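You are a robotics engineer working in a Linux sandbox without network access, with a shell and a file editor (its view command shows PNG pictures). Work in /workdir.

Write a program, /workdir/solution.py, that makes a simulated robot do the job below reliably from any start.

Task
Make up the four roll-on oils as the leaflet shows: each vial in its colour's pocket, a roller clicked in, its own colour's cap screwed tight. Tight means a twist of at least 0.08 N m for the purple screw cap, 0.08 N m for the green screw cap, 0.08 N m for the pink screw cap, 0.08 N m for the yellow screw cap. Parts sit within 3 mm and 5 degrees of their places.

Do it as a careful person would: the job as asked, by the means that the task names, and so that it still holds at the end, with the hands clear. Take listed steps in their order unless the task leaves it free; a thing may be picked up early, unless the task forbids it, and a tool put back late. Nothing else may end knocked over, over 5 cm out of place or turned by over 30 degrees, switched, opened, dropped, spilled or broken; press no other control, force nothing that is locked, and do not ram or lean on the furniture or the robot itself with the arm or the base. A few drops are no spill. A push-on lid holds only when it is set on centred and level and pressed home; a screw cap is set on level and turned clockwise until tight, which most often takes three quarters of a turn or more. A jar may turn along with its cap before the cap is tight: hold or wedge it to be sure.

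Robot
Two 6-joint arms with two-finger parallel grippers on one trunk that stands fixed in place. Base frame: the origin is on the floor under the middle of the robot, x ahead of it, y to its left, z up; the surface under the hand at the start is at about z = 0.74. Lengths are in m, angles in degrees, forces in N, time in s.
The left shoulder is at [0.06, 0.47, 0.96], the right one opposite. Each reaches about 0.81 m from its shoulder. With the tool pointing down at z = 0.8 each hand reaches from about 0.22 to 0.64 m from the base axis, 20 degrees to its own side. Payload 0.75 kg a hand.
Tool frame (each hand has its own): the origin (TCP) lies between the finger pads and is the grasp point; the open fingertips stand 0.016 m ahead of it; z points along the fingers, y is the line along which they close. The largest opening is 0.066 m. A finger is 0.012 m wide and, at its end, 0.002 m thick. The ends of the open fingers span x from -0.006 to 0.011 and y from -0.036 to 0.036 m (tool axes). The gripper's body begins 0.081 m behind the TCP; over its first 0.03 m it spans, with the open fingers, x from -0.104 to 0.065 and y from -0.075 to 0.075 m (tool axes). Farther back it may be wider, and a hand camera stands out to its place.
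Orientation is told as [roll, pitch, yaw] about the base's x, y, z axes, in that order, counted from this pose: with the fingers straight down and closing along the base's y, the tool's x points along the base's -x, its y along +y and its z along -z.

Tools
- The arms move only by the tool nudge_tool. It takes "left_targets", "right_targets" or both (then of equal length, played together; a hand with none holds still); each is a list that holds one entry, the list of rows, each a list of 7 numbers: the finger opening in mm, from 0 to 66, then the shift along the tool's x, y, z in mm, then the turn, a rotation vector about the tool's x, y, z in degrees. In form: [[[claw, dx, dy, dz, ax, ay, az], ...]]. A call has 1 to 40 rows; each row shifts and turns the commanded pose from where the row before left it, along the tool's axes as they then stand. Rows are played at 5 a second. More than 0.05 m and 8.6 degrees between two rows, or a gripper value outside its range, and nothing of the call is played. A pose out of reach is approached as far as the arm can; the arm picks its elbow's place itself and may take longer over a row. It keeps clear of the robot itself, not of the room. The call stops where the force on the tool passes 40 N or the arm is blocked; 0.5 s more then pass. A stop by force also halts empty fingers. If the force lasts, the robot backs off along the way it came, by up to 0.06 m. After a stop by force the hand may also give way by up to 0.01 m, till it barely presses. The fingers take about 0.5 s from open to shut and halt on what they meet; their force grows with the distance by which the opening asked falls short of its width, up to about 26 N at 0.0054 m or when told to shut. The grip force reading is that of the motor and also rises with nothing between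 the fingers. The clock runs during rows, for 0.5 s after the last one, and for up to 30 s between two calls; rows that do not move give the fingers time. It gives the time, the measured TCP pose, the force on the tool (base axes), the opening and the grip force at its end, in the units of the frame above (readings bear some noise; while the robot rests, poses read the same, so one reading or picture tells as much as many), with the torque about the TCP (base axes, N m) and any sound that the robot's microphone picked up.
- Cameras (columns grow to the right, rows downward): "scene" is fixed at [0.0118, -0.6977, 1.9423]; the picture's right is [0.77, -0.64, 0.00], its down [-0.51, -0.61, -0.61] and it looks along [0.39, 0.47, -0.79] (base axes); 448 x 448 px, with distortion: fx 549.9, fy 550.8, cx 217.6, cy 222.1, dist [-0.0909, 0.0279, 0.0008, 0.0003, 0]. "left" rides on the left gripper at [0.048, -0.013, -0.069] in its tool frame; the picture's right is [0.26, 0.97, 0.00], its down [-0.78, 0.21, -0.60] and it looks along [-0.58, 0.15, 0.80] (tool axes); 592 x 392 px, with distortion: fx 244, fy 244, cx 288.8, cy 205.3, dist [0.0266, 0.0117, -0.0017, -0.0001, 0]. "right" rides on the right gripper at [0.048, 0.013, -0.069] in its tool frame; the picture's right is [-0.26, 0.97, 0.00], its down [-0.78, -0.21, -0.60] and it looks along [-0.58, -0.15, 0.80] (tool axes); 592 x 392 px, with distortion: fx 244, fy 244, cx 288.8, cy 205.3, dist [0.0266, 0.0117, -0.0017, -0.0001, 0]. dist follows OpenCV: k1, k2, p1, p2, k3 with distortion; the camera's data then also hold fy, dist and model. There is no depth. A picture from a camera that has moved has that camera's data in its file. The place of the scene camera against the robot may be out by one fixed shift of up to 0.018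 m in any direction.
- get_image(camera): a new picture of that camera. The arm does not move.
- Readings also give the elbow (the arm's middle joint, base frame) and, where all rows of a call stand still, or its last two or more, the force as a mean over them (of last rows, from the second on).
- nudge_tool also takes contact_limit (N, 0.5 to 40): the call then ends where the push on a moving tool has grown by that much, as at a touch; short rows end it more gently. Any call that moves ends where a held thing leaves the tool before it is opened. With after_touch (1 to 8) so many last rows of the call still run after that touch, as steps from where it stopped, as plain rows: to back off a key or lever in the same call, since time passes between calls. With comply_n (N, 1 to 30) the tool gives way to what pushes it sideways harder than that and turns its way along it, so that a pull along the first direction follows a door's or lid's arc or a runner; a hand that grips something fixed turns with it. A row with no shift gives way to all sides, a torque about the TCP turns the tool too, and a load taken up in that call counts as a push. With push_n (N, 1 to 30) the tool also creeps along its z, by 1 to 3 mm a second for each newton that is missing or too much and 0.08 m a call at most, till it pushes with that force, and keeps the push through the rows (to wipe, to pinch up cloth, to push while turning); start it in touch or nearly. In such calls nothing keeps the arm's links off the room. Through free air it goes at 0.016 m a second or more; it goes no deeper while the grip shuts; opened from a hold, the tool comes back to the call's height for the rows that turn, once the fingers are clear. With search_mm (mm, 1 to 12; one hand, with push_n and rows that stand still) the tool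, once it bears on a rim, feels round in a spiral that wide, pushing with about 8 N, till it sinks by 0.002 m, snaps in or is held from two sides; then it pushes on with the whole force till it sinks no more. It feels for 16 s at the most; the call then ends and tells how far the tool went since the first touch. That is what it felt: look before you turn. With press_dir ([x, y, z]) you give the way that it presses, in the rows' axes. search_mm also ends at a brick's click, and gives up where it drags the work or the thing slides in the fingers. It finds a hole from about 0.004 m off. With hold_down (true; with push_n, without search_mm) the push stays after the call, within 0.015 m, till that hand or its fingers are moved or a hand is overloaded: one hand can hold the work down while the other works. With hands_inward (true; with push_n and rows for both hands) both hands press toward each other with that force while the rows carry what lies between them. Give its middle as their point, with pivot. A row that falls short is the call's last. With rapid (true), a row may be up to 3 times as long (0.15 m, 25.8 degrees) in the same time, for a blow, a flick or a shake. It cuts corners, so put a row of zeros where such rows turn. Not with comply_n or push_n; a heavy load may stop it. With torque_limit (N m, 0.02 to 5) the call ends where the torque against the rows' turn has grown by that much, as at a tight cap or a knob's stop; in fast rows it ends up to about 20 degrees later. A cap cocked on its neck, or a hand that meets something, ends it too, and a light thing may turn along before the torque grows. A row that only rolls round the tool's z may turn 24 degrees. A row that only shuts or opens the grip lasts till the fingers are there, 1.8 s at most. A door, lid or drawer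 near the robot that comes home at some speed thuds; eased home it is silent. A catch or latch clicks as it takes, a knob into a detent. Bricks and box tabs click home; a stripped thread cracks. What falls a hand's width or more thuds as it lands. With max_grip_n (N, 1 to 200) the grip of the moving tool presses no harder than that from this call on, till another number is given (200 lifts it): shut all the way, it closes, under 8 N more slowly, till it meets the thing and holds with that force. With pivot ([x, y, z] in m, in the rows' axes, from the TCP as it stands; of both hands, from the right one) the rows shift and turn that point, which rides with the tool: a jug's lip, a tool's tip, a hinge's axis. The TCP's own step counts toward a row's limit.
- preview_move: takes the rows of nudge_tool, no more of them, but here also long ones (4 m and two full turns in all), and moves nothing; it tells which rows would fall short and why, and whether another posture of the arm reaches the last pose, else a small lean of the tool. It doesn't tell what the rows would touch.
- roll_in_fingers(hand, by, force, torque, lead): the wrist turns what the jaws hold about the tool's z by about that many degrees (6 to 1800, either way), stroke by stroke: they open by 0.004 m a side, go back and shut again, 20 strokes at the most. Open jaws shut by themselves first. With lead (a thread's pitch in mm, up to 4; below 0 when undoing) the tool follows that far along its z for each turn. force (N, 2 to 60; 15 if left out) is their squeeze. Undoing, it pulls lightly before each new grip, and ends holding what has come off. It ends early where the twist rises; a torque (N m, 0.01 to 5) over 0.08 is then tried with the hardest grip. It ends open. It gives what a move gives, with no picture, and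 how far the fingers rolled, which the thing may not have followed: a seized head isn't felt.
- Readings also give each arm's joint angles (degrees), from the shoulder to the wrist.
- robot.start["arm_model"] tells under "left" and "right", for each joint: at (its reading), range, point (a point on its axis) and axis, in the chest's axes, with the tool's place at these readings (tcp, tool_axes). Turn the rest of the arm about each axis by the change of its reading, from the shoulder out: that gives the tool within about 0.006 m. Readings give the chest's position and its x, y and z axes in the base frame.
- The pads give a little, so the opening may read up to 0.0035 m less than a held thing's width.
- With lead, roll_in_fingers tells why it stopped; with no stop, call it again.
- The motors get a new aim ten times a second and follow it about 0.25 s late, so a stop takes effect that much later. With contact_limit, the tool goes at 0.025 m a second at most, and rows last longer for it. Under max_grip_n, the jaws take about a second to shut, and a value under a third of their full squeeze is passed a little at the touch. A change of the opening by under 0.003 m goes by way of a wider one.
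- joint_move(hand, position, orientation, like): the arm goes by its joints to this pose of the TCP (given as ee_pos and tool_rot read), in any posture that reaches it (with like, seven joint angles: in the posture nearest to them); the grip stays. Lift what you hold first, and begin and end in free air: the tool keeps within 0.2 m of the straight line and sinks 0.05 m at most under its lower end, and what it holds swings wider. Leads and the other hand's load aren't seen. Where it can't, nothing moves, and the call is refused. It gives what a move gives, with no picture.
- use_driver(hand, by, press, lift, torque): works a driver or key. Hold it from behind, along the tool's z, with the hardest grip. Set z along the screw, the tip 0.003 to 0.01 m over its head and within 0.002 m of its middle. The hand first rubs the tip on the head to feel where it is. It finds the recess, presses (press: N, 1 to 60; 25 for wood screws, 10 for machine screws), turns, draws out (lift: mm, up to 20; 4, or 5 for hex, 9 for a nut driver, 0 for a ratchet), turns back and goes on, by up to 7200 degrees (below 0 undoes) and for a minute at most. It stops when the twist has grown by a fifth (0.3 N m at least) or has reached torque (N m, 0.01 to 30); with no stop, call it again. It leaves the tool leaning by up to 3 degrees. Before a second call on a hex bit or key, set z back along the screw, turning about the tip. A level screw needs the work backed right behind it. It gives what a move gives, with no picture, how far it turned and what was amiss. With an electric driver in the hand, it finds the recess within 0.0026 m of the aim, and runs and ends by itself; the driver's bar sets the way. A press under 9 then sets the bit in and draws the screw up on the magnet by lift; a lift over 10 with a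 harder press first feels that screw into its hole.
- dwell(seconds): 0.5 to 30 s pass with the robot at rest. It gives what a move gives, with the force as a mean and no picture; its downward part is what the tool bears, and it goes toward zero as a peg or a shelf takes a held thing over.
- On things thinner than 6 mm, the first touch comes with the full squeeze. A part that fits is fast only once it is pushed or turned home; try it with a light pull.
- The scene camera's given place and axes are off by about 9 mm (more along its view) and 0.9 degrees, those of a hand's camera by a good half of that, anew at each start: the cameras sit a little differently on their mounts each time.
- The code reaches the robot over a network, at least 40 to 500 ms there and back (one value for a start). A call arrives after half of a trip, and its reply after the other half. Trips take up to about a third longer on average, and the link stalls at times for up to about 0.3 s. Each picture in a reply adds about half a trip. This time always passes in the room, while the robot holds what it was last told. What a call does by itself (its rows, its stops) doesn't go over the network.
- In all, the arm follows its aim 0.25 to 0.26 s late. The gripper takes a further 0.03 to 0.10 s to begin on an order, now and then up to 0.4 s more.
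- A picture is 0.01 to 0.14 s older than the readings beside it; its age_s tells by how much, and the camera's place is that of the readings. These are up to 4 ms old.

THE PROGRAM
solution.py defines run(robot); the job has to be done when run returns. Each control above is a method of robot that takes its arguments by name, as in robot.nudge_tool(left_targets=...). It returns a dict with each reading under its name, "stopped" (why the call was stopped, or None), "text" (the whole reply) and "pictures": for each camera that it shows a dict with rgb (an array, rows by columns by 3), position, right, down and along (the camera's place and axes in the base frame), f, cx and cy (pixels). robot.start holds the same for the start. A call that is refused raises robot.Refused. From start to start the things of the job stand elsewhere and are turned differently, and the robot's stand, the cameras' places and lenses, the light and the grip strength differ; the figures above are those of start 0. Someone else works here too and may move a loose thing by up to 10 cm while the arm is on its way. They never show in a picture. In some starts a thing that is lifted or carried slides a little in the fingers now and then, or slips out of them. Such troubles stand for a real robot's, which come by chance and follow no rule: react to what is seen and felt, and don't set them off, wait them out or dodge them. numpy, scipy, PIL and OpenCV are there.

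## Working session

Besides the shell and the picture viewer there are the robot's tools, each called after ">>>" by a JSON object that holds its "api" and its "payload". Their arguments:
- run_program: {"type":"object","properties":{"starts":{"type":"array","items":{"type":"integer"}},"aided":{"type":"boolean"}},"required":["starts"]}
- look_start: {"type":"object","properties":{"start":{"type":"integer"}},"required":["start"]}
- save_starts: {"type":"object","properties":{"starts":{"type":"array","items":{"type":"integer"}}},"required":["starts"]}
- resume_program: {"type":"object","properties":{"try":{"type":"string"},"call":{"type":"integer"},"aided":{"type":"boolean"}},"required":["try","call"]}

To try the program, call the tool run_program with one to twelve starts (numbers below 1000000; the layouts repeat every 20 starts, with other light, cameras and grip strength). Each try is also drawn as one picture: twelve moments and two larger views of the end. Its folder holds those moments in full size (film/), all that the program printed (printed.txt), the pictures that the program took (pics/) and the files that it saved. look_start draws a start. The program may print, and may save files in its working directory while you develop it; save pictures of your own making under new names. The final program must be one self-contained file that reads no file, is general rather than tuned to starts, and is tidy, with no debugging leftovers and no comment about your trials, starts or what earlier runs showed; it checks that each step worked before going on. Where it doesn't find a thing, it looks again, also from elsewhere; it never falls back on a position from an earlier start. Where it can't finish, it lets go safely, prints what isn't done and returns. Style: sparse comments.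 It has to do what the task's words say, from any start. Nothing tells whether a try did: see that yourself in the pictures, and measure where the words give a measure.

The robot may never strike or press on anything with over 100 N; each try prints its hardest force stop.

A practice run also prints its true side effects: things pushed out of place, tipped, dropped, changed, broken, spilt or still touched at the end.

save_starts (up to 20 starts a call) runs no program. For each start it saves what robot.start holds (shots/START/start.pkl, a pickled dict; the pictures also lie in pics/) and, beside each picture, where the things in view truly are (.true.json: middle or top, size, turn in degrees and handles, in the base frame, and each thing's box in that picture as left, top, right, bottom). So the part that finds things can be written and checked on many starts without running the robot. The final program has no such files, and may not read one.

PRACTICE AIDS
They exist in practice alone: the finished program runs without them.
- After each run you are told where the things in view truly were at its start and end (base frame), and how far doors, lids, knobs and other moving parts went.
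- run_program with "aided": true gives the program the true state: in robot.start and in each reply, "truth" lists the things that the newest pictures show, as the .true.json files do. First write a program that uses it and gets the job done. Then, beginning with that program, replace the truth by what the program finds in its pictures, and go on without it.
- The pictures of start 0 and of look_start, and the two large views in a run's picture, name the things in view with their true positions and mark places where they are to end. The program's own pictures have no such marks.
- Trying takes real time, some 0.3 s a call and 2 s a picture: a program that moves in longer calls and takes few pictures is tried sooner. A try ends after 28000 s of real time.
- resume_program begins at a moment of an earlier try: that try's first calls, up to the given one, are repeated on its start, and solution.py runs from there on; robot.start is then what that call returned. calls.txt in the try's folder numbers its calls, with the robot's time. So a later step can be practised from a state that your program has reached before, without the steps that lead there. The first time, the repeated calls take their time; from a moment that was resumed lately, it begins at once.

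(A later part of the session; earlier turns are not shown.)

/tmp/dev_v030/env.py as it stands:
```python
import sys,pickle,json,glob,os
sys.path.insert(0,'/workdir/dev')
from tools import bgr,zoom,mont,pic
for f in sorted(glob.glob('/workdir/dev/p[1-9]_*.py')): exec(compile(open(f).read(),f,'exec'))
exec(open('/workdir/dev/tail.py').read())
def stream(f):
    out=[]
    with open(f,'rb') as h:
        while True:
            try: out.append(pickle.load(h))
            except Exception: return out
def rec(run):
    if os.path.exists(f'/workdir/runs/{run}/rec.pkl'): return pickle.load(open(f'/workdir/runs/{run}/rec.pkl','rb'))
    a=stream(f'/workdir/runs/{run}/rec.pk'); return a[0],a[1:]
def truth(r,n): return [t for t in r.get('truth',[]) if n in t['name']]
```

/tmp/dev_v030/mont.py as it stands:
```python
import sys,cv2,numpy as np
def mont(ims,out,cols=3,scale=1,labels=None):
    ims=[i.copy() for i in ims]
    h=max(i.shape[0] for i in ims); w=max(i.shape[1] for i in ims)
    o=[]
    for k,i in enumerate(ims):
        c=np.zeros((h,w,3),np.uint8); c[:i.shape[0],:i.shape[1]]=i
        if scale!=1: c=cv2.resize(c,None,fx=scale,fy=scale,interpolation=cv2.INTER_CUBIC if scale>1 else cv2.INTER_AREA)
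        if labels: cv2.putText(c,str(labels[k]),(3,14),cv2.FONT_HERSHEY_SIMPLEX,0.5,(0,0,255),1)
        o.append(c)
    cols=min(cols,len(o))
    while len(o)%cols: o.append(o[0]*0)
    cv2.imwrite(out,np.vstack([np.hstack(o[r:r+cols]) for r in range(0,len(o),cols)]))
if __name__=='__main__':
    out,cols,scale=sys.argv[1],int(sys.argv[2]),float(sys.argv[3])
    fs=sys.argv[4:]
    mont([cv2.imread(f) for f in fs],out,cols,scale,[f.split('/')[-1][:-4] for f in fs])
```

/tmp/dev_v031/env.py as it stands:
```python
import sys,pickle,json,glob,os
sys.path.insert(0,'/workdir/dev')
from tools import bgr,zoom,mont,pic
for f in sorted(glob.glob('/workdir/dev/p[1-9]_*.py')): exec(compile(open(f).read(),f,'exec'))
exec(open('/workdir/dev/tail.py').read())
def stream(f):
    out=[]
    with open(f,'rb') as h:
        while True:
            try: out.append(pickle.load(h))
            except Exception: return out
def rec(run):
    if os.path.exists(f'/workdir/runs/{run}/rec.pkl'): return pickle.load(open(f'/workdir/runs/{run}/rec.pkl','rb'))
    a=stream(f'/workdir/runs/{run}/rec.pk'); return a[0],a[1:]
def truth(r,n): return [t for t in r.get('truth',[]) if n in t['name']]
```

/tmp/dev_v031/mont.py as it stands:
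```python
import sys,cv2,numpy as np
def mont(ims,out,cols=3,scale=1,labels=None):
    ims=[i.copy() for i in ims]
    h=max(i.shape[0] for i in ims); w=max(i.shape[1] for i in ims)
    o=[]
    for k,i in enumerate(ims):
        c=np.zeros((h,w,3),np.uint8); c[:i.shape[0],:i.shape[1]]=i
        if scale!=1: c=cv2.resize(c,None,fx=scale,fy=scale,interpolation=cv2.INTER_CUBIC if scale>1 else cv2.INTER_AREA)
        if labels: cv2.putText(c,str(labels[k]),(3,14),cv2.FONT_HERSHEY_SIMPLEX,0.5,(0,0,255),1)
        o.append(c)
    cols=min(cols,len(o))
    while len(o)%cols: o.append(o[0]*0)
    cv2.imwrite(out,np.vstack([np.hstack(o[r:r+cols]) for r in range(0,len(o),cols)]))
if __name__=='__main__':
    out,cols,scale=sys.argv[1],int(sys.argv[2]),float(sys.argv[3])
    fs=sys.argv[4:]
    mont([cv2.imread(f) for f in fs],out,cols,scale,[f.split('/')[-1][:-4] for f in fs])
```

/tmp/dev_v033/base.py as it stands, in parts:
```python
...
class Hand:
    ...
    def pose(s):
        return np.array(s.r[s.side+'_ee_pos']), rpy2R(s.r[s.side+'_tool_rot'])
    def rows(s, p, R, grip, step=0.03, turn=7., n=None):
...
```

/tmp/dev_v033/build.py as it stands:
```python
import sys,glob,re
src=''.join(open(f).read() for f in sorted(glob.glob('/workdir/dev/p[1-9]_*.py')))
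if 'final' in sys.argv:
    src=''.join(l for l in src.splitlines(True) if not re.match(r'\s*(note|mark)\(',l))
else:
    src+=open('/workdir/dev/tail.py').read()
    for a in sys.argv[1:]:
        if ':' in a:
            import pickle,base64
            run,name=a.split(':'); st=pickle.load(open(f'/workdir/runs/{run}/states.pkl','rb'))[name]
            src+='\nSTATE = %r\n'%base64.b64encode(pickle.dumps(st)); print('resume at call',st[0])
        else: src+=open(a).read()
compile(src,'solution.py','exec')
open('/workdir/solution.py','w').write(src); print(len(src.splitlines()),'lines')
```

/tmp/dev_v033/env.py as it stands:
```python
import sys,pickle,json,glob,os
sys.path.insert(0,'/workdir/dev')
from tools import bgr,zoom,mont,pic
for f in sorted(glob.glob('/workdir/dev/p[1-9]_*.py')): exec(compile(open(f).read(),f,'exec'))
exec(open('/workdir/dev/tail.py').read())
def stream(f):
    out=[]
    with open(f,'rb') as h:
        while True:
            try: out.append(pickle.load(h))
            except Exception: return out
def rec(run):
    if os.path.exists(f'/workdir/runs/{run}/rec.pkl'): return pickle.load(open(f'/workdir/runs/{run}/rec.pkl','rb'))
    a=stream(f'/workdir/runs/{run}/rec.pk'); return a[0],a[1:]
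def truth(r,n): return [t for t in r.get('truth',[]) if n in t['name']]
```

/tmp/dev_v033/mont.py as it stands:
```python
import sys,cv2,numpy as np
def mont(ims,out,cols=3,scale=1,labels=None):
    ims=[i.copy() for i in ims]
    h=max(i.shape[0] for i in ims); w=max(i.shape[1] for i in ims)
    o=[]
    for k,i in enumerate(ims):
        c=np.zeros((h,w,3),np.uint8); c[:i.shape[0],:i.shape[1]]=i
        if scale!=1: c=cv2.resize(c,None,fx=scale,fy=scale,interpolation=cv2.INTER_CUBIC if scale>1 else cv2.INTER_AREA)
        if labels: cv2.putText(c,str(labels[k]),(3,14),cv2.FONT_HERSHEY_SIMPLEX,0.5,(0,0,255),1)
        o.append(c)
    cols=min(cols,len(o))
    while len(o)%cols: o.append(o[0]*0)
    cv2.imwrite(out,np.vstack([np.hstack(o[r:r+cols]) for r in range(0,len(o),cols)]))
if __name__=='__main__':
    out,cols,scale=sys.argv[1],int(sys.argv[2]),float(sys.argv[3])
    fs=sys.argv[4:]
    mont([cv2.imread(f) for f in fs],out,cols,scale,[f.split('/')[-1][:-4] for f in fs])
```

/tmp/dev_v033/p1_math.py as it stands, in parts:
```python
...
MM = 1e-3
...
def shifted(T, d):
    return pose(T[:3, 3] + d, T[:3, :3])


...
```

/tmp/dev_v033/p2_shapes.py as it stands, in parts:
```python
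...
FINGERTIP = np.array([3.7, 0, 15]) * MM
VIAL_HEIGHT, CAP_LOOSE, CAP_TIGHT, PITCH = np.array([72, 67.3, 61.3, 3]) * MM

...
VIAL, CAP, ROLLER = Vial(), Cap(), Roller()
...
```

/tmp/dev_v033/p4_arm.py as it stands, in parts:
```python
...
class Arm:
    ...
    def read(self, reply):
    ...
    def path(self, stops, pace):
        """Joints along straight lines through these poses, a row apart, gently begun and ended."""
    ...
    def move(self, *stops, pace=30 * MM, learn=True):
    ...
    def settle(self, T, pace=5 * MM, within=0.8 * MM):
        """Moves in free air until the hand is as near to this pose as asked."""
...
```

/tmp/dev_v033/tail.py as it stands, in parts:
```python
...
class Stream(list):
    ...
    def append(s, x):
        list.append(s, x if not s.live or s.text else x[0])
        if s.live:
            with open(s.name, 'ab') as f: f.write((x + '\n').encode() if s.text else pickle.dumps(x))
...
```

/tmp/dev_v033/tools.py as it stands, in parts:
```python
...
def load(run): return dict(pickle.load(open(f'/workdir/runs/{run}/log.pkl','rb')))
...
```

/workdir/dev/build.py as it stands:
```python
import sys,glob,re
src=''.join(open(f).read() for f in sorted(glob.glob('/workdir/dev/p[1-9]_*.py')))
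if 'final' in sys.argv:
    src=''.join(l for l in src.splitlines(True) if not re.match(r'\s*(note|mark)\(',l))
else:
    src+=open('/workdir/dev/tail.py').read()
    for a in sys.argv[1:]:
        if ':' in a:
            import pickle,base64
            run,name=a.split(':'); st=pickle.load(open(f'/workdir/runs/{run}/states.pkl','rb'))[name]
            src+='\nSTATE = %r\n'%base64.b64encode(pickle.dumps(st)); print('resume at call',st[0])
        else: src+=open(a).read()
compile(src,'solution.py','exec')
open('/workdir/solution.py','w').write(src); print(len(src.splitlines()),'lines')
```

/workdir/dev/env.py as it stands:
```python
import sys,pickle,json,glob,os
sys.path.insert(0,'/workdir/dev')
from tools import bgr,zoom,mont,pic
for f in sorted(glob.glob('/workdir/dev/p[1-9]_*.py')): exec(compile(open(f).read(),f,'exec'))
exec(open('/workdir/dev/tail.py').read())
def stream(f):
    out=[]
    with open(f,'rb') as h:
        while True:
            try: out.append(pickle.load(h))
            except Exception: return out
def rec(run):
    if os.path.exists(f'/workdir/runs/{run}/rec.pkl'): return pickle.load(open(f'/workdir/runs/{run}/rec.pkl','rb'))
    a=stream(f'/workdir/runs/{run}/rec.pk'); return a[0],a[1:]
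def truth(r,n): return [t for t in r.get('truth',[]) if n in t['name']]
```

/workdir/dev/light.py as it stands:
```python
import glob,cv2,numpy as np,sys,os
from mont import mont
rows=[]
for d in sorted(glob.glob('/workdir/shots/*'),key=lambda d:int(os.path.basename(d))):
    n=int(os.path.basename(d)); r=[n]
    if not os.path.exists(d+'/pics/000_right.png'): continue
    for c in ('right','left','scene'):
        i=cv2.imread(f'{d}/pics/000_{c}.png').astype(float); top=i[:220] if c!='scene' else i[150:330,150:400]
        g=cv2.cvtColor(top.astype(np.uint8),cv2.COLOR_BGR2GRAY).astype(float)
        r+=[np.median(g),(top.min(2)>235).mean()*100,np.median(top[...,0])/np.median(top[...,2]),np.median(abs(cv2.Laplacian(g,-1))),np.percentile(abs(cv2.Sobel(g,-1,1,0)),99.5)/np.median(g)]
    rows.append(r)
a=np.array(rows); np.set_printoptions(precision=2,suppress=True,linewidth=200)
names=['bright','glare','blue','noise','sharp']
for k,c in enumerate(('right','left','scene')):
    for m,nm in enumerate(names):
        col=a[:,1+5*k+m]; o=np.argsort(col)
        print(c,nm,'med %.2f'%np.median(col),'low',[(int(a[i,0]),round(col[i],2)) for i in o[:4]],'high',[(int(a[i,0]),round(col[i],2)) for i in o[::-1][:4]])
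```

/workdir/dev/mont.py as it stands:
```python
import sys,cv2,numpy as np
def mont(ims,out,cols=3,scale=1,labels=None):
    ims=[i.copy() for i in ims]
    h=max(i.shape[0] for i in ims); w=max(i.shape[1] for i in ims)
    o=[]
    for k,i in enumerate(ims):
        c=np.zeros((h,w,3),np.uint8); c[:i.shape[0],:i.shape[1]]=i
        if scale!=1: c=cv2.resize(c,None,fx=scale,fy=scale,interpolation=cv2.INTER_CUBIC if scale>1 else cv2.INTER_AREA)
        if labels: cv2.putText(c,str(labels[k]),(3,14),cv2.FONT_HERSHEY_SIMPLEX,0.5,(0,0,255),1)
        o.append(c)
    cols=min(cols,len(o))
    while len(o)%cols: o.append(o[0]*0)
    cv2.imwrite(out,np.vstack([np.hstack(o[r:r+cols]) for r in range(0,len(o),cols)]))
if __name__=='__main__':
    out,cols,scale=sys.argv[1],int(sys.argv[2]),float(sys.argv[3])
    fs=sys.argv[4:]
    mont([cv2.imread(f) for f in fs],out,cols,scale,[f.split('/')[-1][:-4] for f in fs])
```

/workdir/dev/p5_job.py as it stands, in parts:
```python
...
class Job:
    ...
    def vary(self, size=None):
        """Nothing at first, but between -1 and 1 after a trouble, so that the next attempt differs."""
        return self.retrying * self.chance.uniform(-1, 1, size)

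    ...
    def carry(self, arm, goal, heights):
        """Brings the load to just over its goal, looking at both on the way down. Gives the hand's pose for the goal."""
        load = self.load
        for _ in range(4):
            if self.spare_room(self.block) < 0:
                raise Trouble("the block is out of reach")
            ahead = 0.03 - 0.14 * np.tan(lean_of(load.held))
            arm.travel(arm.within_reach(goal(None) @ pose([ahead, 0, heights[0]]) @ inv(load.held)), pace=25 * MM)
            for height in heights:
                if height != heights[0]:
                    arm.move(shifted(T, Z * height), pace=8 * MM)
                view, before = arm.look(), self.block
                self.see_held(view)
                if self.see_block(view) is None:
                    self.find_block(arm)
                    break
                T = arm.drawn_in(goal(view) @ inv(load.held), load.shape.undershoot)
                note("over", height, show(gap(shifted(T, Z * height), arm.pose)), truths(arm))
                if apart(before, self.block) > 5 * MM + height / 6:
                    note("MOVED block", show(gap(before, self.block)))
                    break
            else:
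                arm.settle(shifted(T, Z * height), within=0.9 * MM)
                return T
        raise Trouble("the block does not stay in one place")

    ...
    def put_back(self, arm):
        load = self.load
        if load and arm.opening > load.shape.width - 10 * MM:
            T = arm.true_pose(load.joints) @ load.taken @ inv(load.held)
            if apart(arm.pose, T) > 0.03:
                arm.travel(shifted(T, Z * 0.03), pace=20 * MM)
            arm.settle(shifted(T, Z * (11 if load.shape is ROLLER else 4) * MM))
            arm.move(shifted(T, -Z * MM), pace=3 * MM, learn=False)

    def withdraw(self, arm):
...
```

```bash
cd /workdir/dev; python3 light.py | sed 's/np.float64//g' | grep -v -e noise | cut -c1-200; python3 - <<'EOF'
import cv2
from mont import mont
ns=list(range(1000,1060))
mont([cv2.imread(f'/workdir/shots/{n}/pics/000_scene.png')[120:360,120:440] for n in ns],'/workdir/my/a.png',10,0.55,ns)
EOF
```

```text
right bright med 139.00 low [(15, (96.0)), (1051, (105.0)), (1010, (106.0)), (1003, (109.0))] high [(1039, (219.0)), (1056, (176.0)), (1007, (176.0)), (5, (173.0))]
right glare med 0.00 low [(1, (0.0)), (4, (0.0)), (6, (0.0)), (8, (0.0))] high [(1039, (8.41)), (1051, (0.34)), (2, (0.25)), (1007, (0.24))]
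right blue med 0.36 low [(15, (0.23)), (1009, (0.25)), (16, (0.26)), (1010, (0.26))] high [(1039, (0.49)), (1026, (0.49)), (13, (0.49)), (1007, (0.47))]
right sharp med 1.21 low [(1038, (0.76)), (1015, (0.8)), (1027, (0.8)), (9, (0.84))] high [(1023, (2.05)), (1051, (1.92)), (3, (1.83)), (1026, (1.8))]
left bright med 158.50 low [(1038, (79.0)), (15, (81.0)), (4, (88.0)), (11, (95.0))] high [(1020, (219.0)), (9, (214.0)), (1046, (200.0)), (1002, (200.0))]
left glare med 0.00 low [(0, (0.0)), (1, (0.0)), (2, (0.0)), (4, (0.0))] high [(1044, (3.13)), (3, (1.99)), (1034, (1.38)), (14, (0.8))]
left blue med 0.46 low [(1041, (0.29)), (1009, (0.3)), (16, (0.32)), (1010, (0.32))] high [(1038, (0.8)), (1036, (0.67)), (1044, (0.66)), (11, (0.64))]
left sharp med 1.00 low [(18, (0.58)), (1022, (0.62)), (1058, (0.64)), (1043, (0.65))] high [(11, (2.99)), (15, (2.84)), (1038, (2.72)), (4, (2.72))]
scene bright med 122.00 low [(1001, (71.0)), (1058, (80.0)), (2, (84.0)), (1033, (86.5))] high [(1017, (197.0)), (1049, (173.0)), (1004, (173.0)), (1012, (171.0))]
scene glare med 0.00 low [(0, (0.0)), (2, (0.0)), (3, (0.0)), (4, (0.0))] high [(1017, (7.16)), (1036, (6.98)), (1005, (2.52)), (9, (1.92))]
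scene blue med 0.53 low [(1054, (0.27)), (1001, (0.27)), (12, (0.28)), (19, (0.28))] high [(1007, (0.82)), (1016, (0.8)), (1049, (0.78)), (1035, (0.77))]
scene sharp med 3.72 low [(1025, (2.24)), (1023, (2.69)), (13, (2.9)), (1026, (2.92))] high [(6, (5.27)), (1058, (5.16)), (1001, (5.0)), (1031, (5.0))]
```

View /workdir/my/a.png

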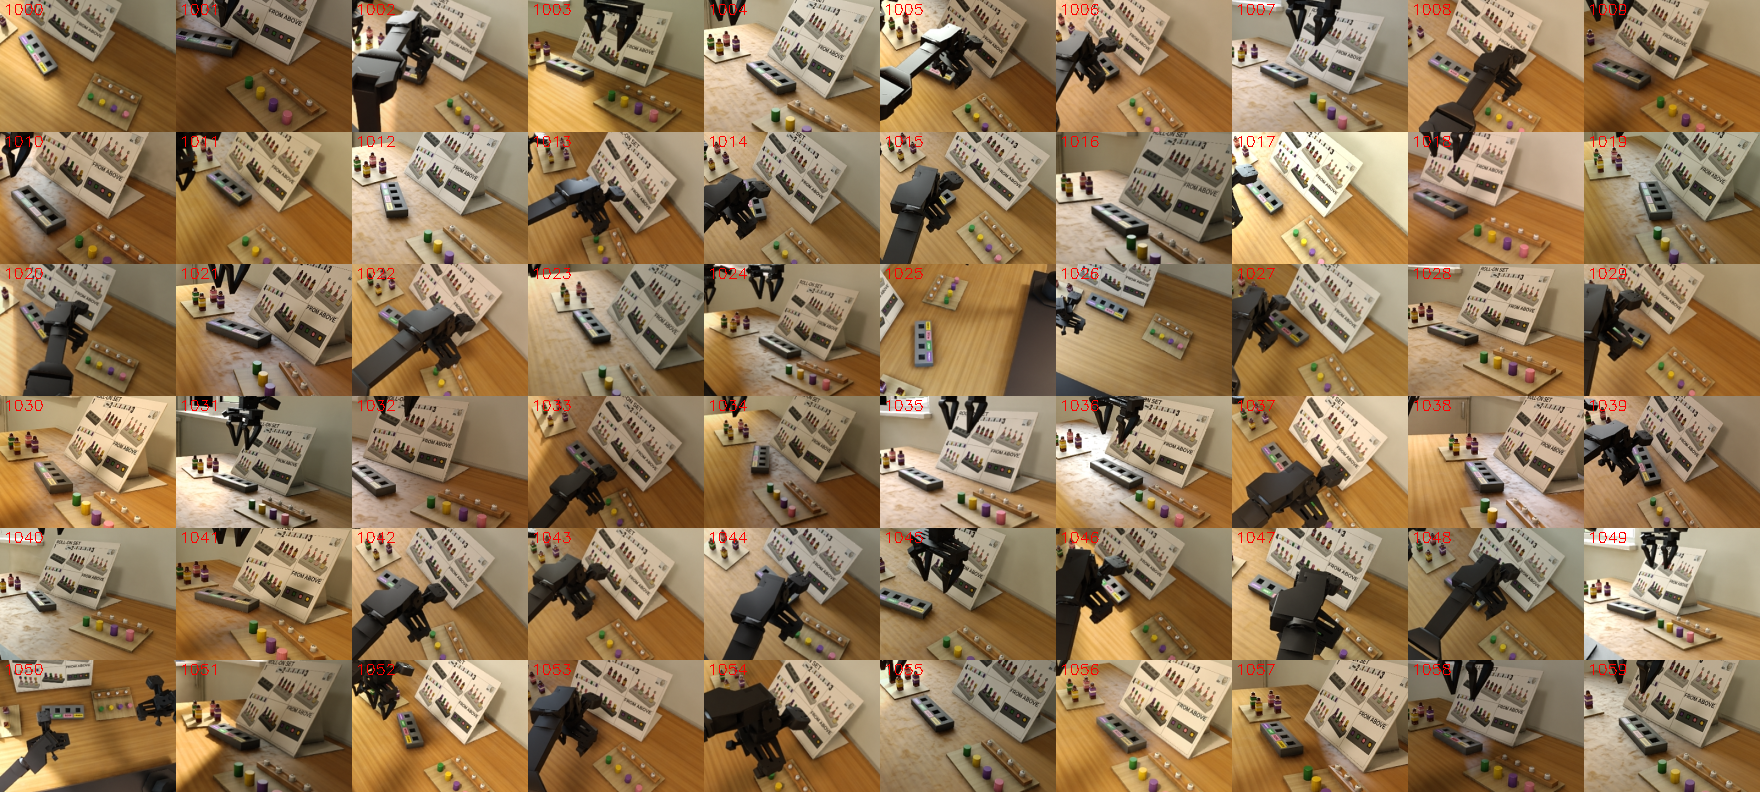

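```bash
cd /workdir/dev; cat jumps.py; python3 jumps.py '033*' | grep -v -E 'in hand' | cut -c1-190 | head -30
```

```text
"""Lists what moved while no hand held it, and how held things sit in the hand."""
from env import *
import sys
def key(ts):
    out={}; k=0
    for t in ts:
        n=t['name']
        if n=='roller ball': n='roller%d'%k; k+=1
        out[n]=t
    return out if k in (0,4) else {n:t for n,t in out.items() if not n.startswith('roller') or 'board' in n}
for run in sorted(glob.glob('/workdir/runs/'+sys.argv[1])):
    if not os.path.exists(run+'/rec.pk'): continue
    S,R=rec(os.path.basename(run)); print('==',os.path.basename(run),len(R))
    last=key(S['truth']); hands={s:(np.array(S[s+'_ee_pos']),None,0.066) for s in ('left','right')}; rel={}
    for i,(n,kw,r) in enumerate(R,1):
        before=dict(hands)
        for s in hands:
            if s+'_ee_pos' in r: hands[s]=(np.array(r[s+'_ee_pos']),Rotation.from_euler('xyz',r[s+'_tool_rot'],degrees=True).as_matrix()@DOWN,r[s+'_opening'])
        if r.get('heard') and 'snap' not in str(r['heard']): print(' ',i,'heard',r['heard'])
        if r.get('stopped'): print(' ',i,'stopped',r['stopped'])
        for name,t in key(r.get('truth',[])).items():
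            if name in last:
                a,b=np.array(last[name]['centre']),np.array(t['centre'])
                near=[s for s in hands if np.linalg.norm(hands[s][0]-b)<0.03 and hands[s][2]<0.026]
                was=[s for s in hands if np.linalg.norm(before[s][0]-a)<0.03 and before[s][2]<0.026]
                if not near and (np.linalg.norm(a-b)>0.005 or abs(t['tilt']-last[name]['tilt'])>5) and not ('block' in name and hands['right'][2]<0.005):
                    print(' ',i,n,name,(a*1000).round().astype(int),'->',(b*1000).round().astype(int),'yaw',last[name]['yaw'],t['yaw'],'tilt',t['tilt'],'held' if was else '', 'hand dist',[int(1000*np.linalg.norm(h[0]-a)) for h in before.values()],[int(1000*np.linalg.norm(h[0]-a)) for h in hands.values()])
                if near and was and hands[near[0]][1] is not None and before[near[0]][1] is not None:
                    s=near[0]; d=(b-hands[s][0])@hands[s][1]-(a-before[s][0])@before[s][1]
                    if np.linalg.norm(b-a)<0.04 and np.linalg.norm(d)>0.003 or abs(t['tilt']-last[name]['tilt'])>3: print(' ',i,'in hand',name,(d*1000).round(1),'tilt',last[name]['tilt'],t['tilt'])
            last[name]=t
== 033_start43 632
  535 nudge_tool roller0 [ 265 -132  827] -> [ 260 -132  827] yaw -49.0 -47.0 tilt 0 held hand dist [492, 12] [492, 12]
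  535 nudge_tool yellow screw cap [ 265 -132  829] -> [ 260 -132  828] yaw -47.0 -45.0 tilt 0 held hand dist [491, 11] [491, 11]
== 033_start45 630
  627 nudge_tool roller0 [ 633 -317  774] -> [ 689 -318  751] yaw -86.0 -86.0 tilt 0 held hand dist [718, 8] [718, 8]
== 033_start48 683
  18 nudge_tool slate filling block [572 -56 754] -> [623 -54 754] yaw -82.0 -86.0 tilt 0  hand dist [474, 178] [474, 117]
  19 get_image slate filling block [623 -54 754] -> [656 -53 754] yaw -86.0 -85.0 tilt 0  hand dist [495, 127] [495, 127]
== 033_start52 761
  395 nudge_tool pink screw cap [ 542 -467  763] -> [ 587 -438  763] yaw -91.0 -91.0 tilt 0  hand dist [830, 182] [830, 62]
== 033_start56 682
  81 nudge_tool mint oil vial [366 -95 793] -> [366 -95 788] yaw -158.0 -158.0 tilt 0 held hand dist [13, 322] [14, 322]
  162 nudge_tool lavender oil vial [416 -74 793] -> [416 -74 788] yaw -158.0 -158.0 tilt 0 held hand dist [14, 342] [14, 342]
== 033_start58 630
  543 nudge_tool yellow screw cap [256 -87 829] -> [251 -88 828] yaw -39.0 -37.0 tilt 0 held hand dist [458, 11] [458, 11]
```

```bash
cd /workdir/dev; cat > calls.py <<'EOF'
from env import *
S,R=rec(sys.argv[1]); a,b=int(sys.argv[2]),int(sys.argv[3]); pat=sys.argv[4].split(','); s=sys.argv[5] if len(sys.argv)>5 else 'right'
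for i in range(a,b+1):
    n,kw,r=R[i-1]; rows=kw.get(s+'_targets',[[]])[0]
    p=np.array(r.get(s+'_ee_pos',[0,0,0]))
    ts=[t for t in r.get('truth',[]) if any(q in t['name'] for q in pat) and (np.linalg.norm(t['centre']-p)<.1 or 'block' in t['name'] or not p.any())]
    print(i,n[:6],len(rows),np.sum(rows,0)[1:].round(1) if rows else '',rows[-1][0] if rows else '',(p*1000).round(1),r.get(s+'_opening'),r.get(s+'_contact_force'),r.get('heard') or '',[(t['name'][:6],[int(round(c*1000)) for c in t['centre']],t['yaw'],t['tilt']) for t in ts][:3])
EOF
python3 calls.py 033_start45 620 630 'roller ball' | cut -c1-230;  python3 calls.py 033_start43 505 540 'block,yellow screw' | cut -c1-230
```

```text
620 get_im 0   [0 0 0] None None  [('roller', [269, -135, 856], -43.0, 1), ('roller', [316, -97, 827], -45.0, 0), ('roller', [359, -65, 827], -42.0, 0)]
621 joint_ 0   [ 272.4 -130.8  862.5] 0.0139 [-0.9, 0.2, -0.1]  [('roller', [270, -135, 856], -43.0, 1), ('roller', [316, -97, 827], -45.0, 0)]
622 nudge_ 39 [-172.3 -359.8   75.8    8.4   -0.8   42. ] 0.0 [ 638.1 -317.1  812.9] 0.0139 [-0.7, -0.6, -0.2]  [('roller', [633, -318, 806], -86.0, 1)]
623 nudge_ 10 [ 3.7 -0.1 19.2  0.  -0.   0. ] 0.0 [ 636.8 -316.6  792.4] 0.0139 [-3.3, -0.5, -0.5]  [('roller', [631, -317, 786], -86.0, 1)]
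624 nudge_ 10 [ 2.2 -0.3 12.1  0.   0.  -0. ] 0.0 [ 638.4 -316.9  780. ] 0.0139 [1.3, -0.5, 3.1]  [('roller', [633, -318, 774], -86.0, 1)]
625 joint_ 0   [ 638.8 -316.8  779.9] 0.0139 [-1.4, -0.3, 1.7]  [('roller', [633, -317, 774], -86.0, 1)]
626 nudge_ 2 [-0.4  0.   0.2  0.  -0.1 -0. ] 0.0 [ 638.7 -316.8  780.2] 0.0139 [-4.0, -0.8, -0.5]  [('roller', [633, -317, 774], -86.0, 1)]
627 nudge_ 4 [0. 0. 0. 0. 0. 0.] 27.900000000000002 [ 638.9 -316.8  780.5] 0.0277 [1.1, 0.7, -1.2]  [('roller', [689, -318, 751], -86.0, 0)]
628 nudge_ 15 [ -16.9    1.8 -115.3   -0.1    0.    -0.3] 27.900000000000002 [ 630.7 -316.5  895.6] 0.0277 [0.4, 0.1, 0.1]  []
629 joint_ 0   [ 630.8 -316.5  895.7] 0.0277 [4.6, 1.1, 2.0]  []
630 nudge_ 16 [244.9  23.2 -80.   -0.7  11.4   0.2] 27.900000000000002 [ 378.7 -356.9  950.7] 0.0277 [0.1, -0.2, -0.6]  []
505 nudge_ 2 [ 0.   0.   0.4  0.   0.  44. ] 0.0 [ 268.9 -139.7  838.8] 0.021 [-1.0, -1.8, 0.6]  [('slate ', [327, -85, 754], -151.0, 0), ('yellow', [264, -131, 832], -123.0, 3)]
506 nudge_ 2 [ 0.   0.   0.4  0.   0.  44. ] 0.0 [ 269.2 -140.   838.6] 0.021 [-2.0, -2.8, 0.2]  [('slate ', [327, -85, 754], -151.0, 0), ('yellow', [264, -133, 831], -167.0, 3)]
507 nudge_ 2 [ 0.   0.   0.4  0.   0.  44. ] 0.0 [ 268.9 -140.1  838.4] 0.021 [-1.4, -2.0, 1.1]  [('slate ', [327, -85, 754], -151.0, 0), ('yellow', [263, -134, 831], 149.0, 3)]
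508 nudge_ 2 [ 0.3 -0.1 -4.6 -0.1  0.1 -0.5] 0.0 [ 269.  -140.2  838.2] 0.021 [-1.8, -2.5, 0.4]  [('slate ', [327, -85, 754], -151.0, 0), ('yellow', [263, -134, 831], 149.0, 3)]
509 nudge_ 4 [0. 0. 0. 0. 0. 0.] 35.0 [ 269.3 -140.   838.4] 0.0351 [-1.3, -2.0, 0.6]  [('slate ', [327, -85, 754], -151.0, 0), ('yellow', [261, -132, 830], 148.0, 0)]
510 nudge_ 40 [  -0.4   -4.    11.4    1.     0.6 -185.9] 40.0 [ 270.3 -140.6  834.2] 0.04 [-0.2, -0.2, 1.1]  [('slate ', [327, -85, 754], -151.0, 0), ('yellow', [261, -132, 830], 148.0, 0)]
511 nudge_ 18 [  1.8  -3.6  -9.5   1.1   0.7 -77.6] 40.0 [ 269.4 -141.1  833.2] 0.04 [-1.4, -0.7, -1.2]  [('slate ', [327, -85, 754], -151.0, 0), ('yellow', [261, -132, 830], 148.0, 0)]
512 get_im 0   [0 0 0] None None  [('slate ', [327, -85, 754], -151.0, 0), ('yellow', [261, -132, 830], 148.0, 0)]
513 nudge_ 5 [ 0.8 -0.3 -0.2  0.  -0.   0.1] 40.0 [ 269.8 -140.2  835.2] 0.04 [-0.8, -0.1, -0.3]  [('slate ', [327, -85, 754], -151.0, 0), ('yellow', [261, -132, 830], 148.0, 0)]
514 nudge_ 5 [-0.1 -0.1 -0.4  0.1  0.1 -0. ] 40.0 [ 270.  -139.8  835.6] 0.04 [-0.6, 0.1, -0.1]  [('slate ', [327, -85, 754], -151.0, 0), ('yellow', [261, -132, 830], 148.0, 0)]
515 nudge_ 5 [0. 0. 0. 0. 0. 0.] 0.0 [ 269.4 -139.3  836. ] 0.0213 [-0.6, -0.8, 0.2]  [('slate ', [327, -85, 754], -151.0, 0), ('yellow', [261, -131, 830], 149.0, 0)]
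516 nudge_ 8 [-1.1  0.6  3.  -0.3 -0.4  0. ] 0.0 [ 269.7 -139.3  836.3] 0.0213 [-2.1, -1.9, 0.3]  [('slate ', [327, -85, 754], -151.0, 0), ('yellow', [261, -131, 830], 149.0, 0)]
517 nudge_ 2 [ 0.   0.   0.4  0.   0.  44. ] 0.0 [ 270.  -140.   836.2] 0.0212 [-2.0, -4.7, 1.1]  [('slate ', [327, -85, 754], -151.0, 0), ('yellow', [261, -131, 830], 105.0, 1)]
518 nudge_ 2 [ 0.   0.   0.4  0.   0.  44. ] 0.0 [ 269.5 -139.8  836.2] 0.0212 [-2.6, -3.2, 0.9]  [('slate ', [327, -85, 754], -151.0, 0), ('yellow', [262, -129, 830], 60.0, 2)]
519 nudge_ 2 [0.  0.  0.1 0.  0.  9. ] 0.0 [ 269.4 -139.6  836.2] 0.0212 [-3.1, -3.0, 1.0]  [('slate ', [327, -85, 754], -151.0, 0), ('yellow', [262, -129, 830], 51.0, 2)]
520 nudge_ 2 [0.  0.  0.1 0.  0.  9. ] 0.0 [ 269.4 -139.6  836.1] 0.0212 [-0.4, -0.8, 0.8]  [('slate ', [327, -85, 754], -151.0, 0), ('yellow', [262, -129, 830], 42.0, 2)]
521 nudge_ 2 [0.  0.  0.1 0.  0.  9. ] 0.0 [ 269.4 -139.6  836.1] 0.0212 [-0.4, -1.1, 0.9]  [('slate ', [327, -85, 754], -151.0, 0), ('yellow', [263, -129, 830], 33.0, 3)]
522 nudge_ 2 [0.  0.  0.1 0.  0.  9. ] 0.0 [ 269.4 -139.5  836. ] 0.0212 [-0.3, -1.1, 0.9]  [('slate ', [327, -85, 754], -151.0, 0), ('yellow', [263, -129, 830], 24.0, 3)]
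523 nudge_ 2 [0.  0.  0.1 0.  0.  9. ] 0.0 [ 269.6 -139.4  835.9] 0.0212 [-0.7, -0.9, 0.4]  [('slate ', [327, -85, 754], -151.0, 0), ('yellow', [264, -129, 830], 14.0, 3)]
524 nudge_ 2 [0.  0.  0.1 0.  0.  9. ] 0.0 [ 269.7 -139.   835.6] 0.0211 [-1.1, -1.5, -0.6]  [('slate ', [327, -85, 754], -151.0, 0), ('yellow', [264, -129, 830], 5.0, 4)]
525 nudge_ 2 [0.  0.  0.1 0.  0.  9. ] 0.0 [ 269.9 -139.1  835.5] 0.0215 [-0.1, -2.2, -0.1]  [('slate ', [327, -85, 754], -151.0, 0), ('yellow', [265, -130, 829], -4.0, 4)]
526 nudge_ 2 [0.  0.  0.1 0.  0.  9. ] 0.0 [ 270.  -139.3  835.5] 0.0215 [-0.8, -0.8, 0.8]  [('slate ', [327, -85, 754], -151.0, 0), ('yellow', [265, -130, 829], -13.0, 4)]
527 nudge_ 2 [0.  0.  0.1 0.  0.  9. ] 0.0 [ 270.2 -139.4  835.4] 0.0215 [-1.3, -1.5, -0.1]  [('slate ', [327, -85, 754], -151.0, 0), ('yellow', [265, -130, 829], -22.0, 4)]
528 nudge_ 2 [0.  0.  0.1 0.  0.  9. ] 0.0 [ 270.2 -139.5  835.3] 0.0215 [-1.4, -3.2, 1.2]  [('slate ', [327, -85, 754], -151.0, 0), ('yellow', [266, -131, 829], -31.0, 4)]
529 nudge_ 2 [0. 0. 0. 0. 0. 4.] 0.0 [ 270.1 -139.8  835.3] 0.0215 [-0.6, -2.2, -0.1]  [('slate ', [327, -85, 754], -151.0, 0), ('yellow', [266, -131, 829], -35.0, 4)]
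530 nudge_ 2 [0. 0. 0. 0. 0. 4.] 0.0 [ 270.1 -139.9  835.3] 0.0215 [-1.1, -1.9, 0.1]  [('slate ', [327, -85, 754], -151.0, 0), ('yellow', [266, -132, 829], -39.0, 4)]
531 nudge_ 2 [0. 0. 0. 0. 0. 4.] 0.0 [ 270.1 -140.   835.2] 0.0215 [-1.2, -3.1, 0.4]  [('slate ', [327, -85, 754], -151.0, 0), ('yellow', [266, -132, 829], -43.0, 4)]
532 nudge_ 2 [0. 0. 0. 0. 0. 4.] 0.0 [ 270.1 -140.1  835.1] 0.0215 [-1.5, -3.3, 1.3]  [('slate ', [327, -85, 754], -151.0, 0), ('yellow', [266, -132, 829], -47.0, 4)]
533 nudge_ 2 [0. 0. 0. 0. 0. 4.] 0.0 [ 269.6 -139.9  835.3] 0.0216 [-0.5, -2.1, 0.3]  [('slate ', [327, -85, 754], -151.0, 0), ('yellow', [265, -132, 829], -47.0, 4)]
534 nudge_ 2 [-0.9  0.7 -3.7 -0.1 -0.3 -1.6] 0.0 [ 269.5 -139.9  835.3] 0.0216 [-0.7, -0.3, -0.8]  [('slate ', [327, -85, 754], -151.0, 0), ('yellow', [265, -132, 829], -47.0, 4)]
535 nudge_ 4 [0. 0. 0. 0. 0. 0.] 35.6 [ 269.6 -139.7  836. ] 0.0355 [-1.5, -2.2, -1.1]  [('slate ', [327, -85, 754], -151.0, 0), ('yellow', [260, -132, 828], -45.0, 0)]
536 nudge_ 17 [  1.9   2.8 -20.7  -1.5   0.5 -66.7] 35.6 [ 271.2 -138.9  857.6] 0.0355 [0.0, -0.6, 0.2]  [('slate ', [327, -85, 754], -151.0, 0), ('yellow', [260, -132, 828], -45.0, 0)]
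537 get_im 0   [0 0 0] None None  [('slate ', [327, -85, 754], -151.0, 0), ('yellow', [260, -132, 828], -45.0, 0)]
538 joint_ 0   [ 271.1 -138.7  857.8] 0.0355 [-0.4, -0.6, -0.3]  [('slate ', [327, -85, 754], -151.0, 0), ('yellow', [260, -132, 828], -45.0, 0)]
539 nudge_ 21 [ -16.3 -335.8  -41.6    4.9   -9.9   49.1] 66.0 [ 484.2 -407.   919.1] 0.0662 [1.0, 0.6, -0.4]  [('slate ', [327, -85, 754], -151.0, 0)]
540 get_im 0   [0 0 0] None None  [('slate ', [327, -85, 754], -151.0, 0), ('yellow', [260, -132, 828], -45.0, 0)]
```

```bash
cd /workdir/dev; cat > k4.py <<'EOF'
from env import *
for run in sorted(glob.glob('/workdir/runs/'+sys.argv[1])):
    S,R=rec(os.path.basename(run)); out=[]; cur=None
    for i,(n,kw,r) in enumerate(R,1):
        rows=kw.get('right_targets',[[]])[0]
        tw=len(rows)==2 and rows[0][1]==0 and rows[0][2]==0 and rows[0][6]>1 and rows[0][4]==0
        if tw:
            p=np.array(r['right_ee_pos']); ts=[t for t in r['truth'] if 'screw' in t['name'] and np.linalg.norm(t['centre']-p)<.03]
            if ts:
                cur=cur or []; cur.append((ts[0]['tilt'],*ts[0]['centre'],ts[0]['name'][0]))
        elif cur:
            a=np.array([c[:4] for c in cur]); out.append('%s%d/%.0f'%(cur[0][4],a[:,0].max(),1000*np.ptp(a[:,1:3],axis=0).max())); cur=None
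    print(os.path.basename(run),' '.join(out))
EOF
python3 k4.py '03[23]*'
```

```text
032_start49 p1/1 p0/1 p1/2 p1/2 p1/2 p1/2 y0/1 y0/1 y0/0 g1/1 g1/1 g0/1
032_start51 p1/1 p3/6 p1/1 y0/1 y2/4 y0/1 p1/1 p1/2 p1/1 g2/4 g1/1 g0/1
032_start52 y1/1 y1/1 y1/0 g1/1 g0/1 g1/1
032_start54 p1/2 p2/2 p2/2 p1/1 p3/3 p1/2 y2/2 y2/2 y2/2 g2/2 g1/1 g1/1
032_start56 p1/3 p2/4 p1/1
032_start58 p2/2 p1/2 p2/3
033_start43 p2/2 p3/2 p3/4 p3/4 p1/2 p2/3 y3/4 y3/4 y4/5 g1/3 g3/4 g1/1
033_start45 
033_start48 p0/1 p1/2 p2/2 y2/4 y2/3 y2/3 p2/2 p1/2 p1/1 g1/1 g1/2 g1/1
033_start52 p1/0 p1/1 p1/2 p1/3 p1/1 p2/3 y1/1 y1/1 y1/1 g1/2 g1/2 g1/1
033_start56 g1/3 g1/1 g1/1 p0/2 p1/1 p1/1 p2/3 p1/1 p1/1 y1/1 y1/2 y1/1
033_start58 p3/4 p2/1 p1/2 p3/4 p1/2 p1/2 y2/3 y4/6 y4/4 g2/2 g2/4 g1/1
```

```bash
cd /workdir/dev; python3 - <<'EOF'
s=open('p5_job.py').read()
def rep(a,b,cnt=1):
    global s
    assert s.count(a)==cnt,(a,s.count(a)); s=s.replace(a,b)
rep("""        load = self.load
        for _ in range(4):
            if self.spare_room""","""        load = self.load
        for attempt in range(6):
            self.retrying |= attempt > 0
            if self.spare_room""")
rep("""            arm.settle(shifted(T, Z * (11 if load.shape is ROLLER else 4) * MM))
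            arm.move(shifted(T, -Z * MM), pace=3 * MM, learn=False)
""","""            for attempt in range(8 if load.shape is ROLLER else 0):
                aim = shifted(T, np.r_[self.vary(2) * attempt * 0.4 * MM, 0])
                arm.settle(shifted(aim, Z * (PLUG + 3 * MM)))
                arm.move(shifted(aim, Z * 3 * MM), pace=2 * MM, learn=False)
                if arm.pose[2, 3] < T[2, 3] + 6 * MM:
                    return
            arm.settle(shifted(T, Z * (4 * MM + PLUG * (load.shape is ROLLER))))
            arm.move(shifted(arm.pose, -Z * 5 * MM), pace=3 * MM, learn=False)
""")
open('p5_job.py','w').write(s)
s=open('p2_shapes.py').read()
rep("VIAL_HEIGHT, CAP_LOOSE, CAP_TIGHT, PITCH = np.array([72, 67.3, 61.3, 3]) * MM","VIAL_HEIGHT, PLUG, CAP_LOOSE, CAP_TIGHT, PITCH = np.array([72, 9, 67.3, 61.3, 3]) * MM")
open('p2_shapes.py','w').write(s)
EOF
cd ..; python3 dev/build.py; rm -rf /tmp/dev_v034; cp -r dev /tmp/dev_v034
```

```text
1482 lines
```

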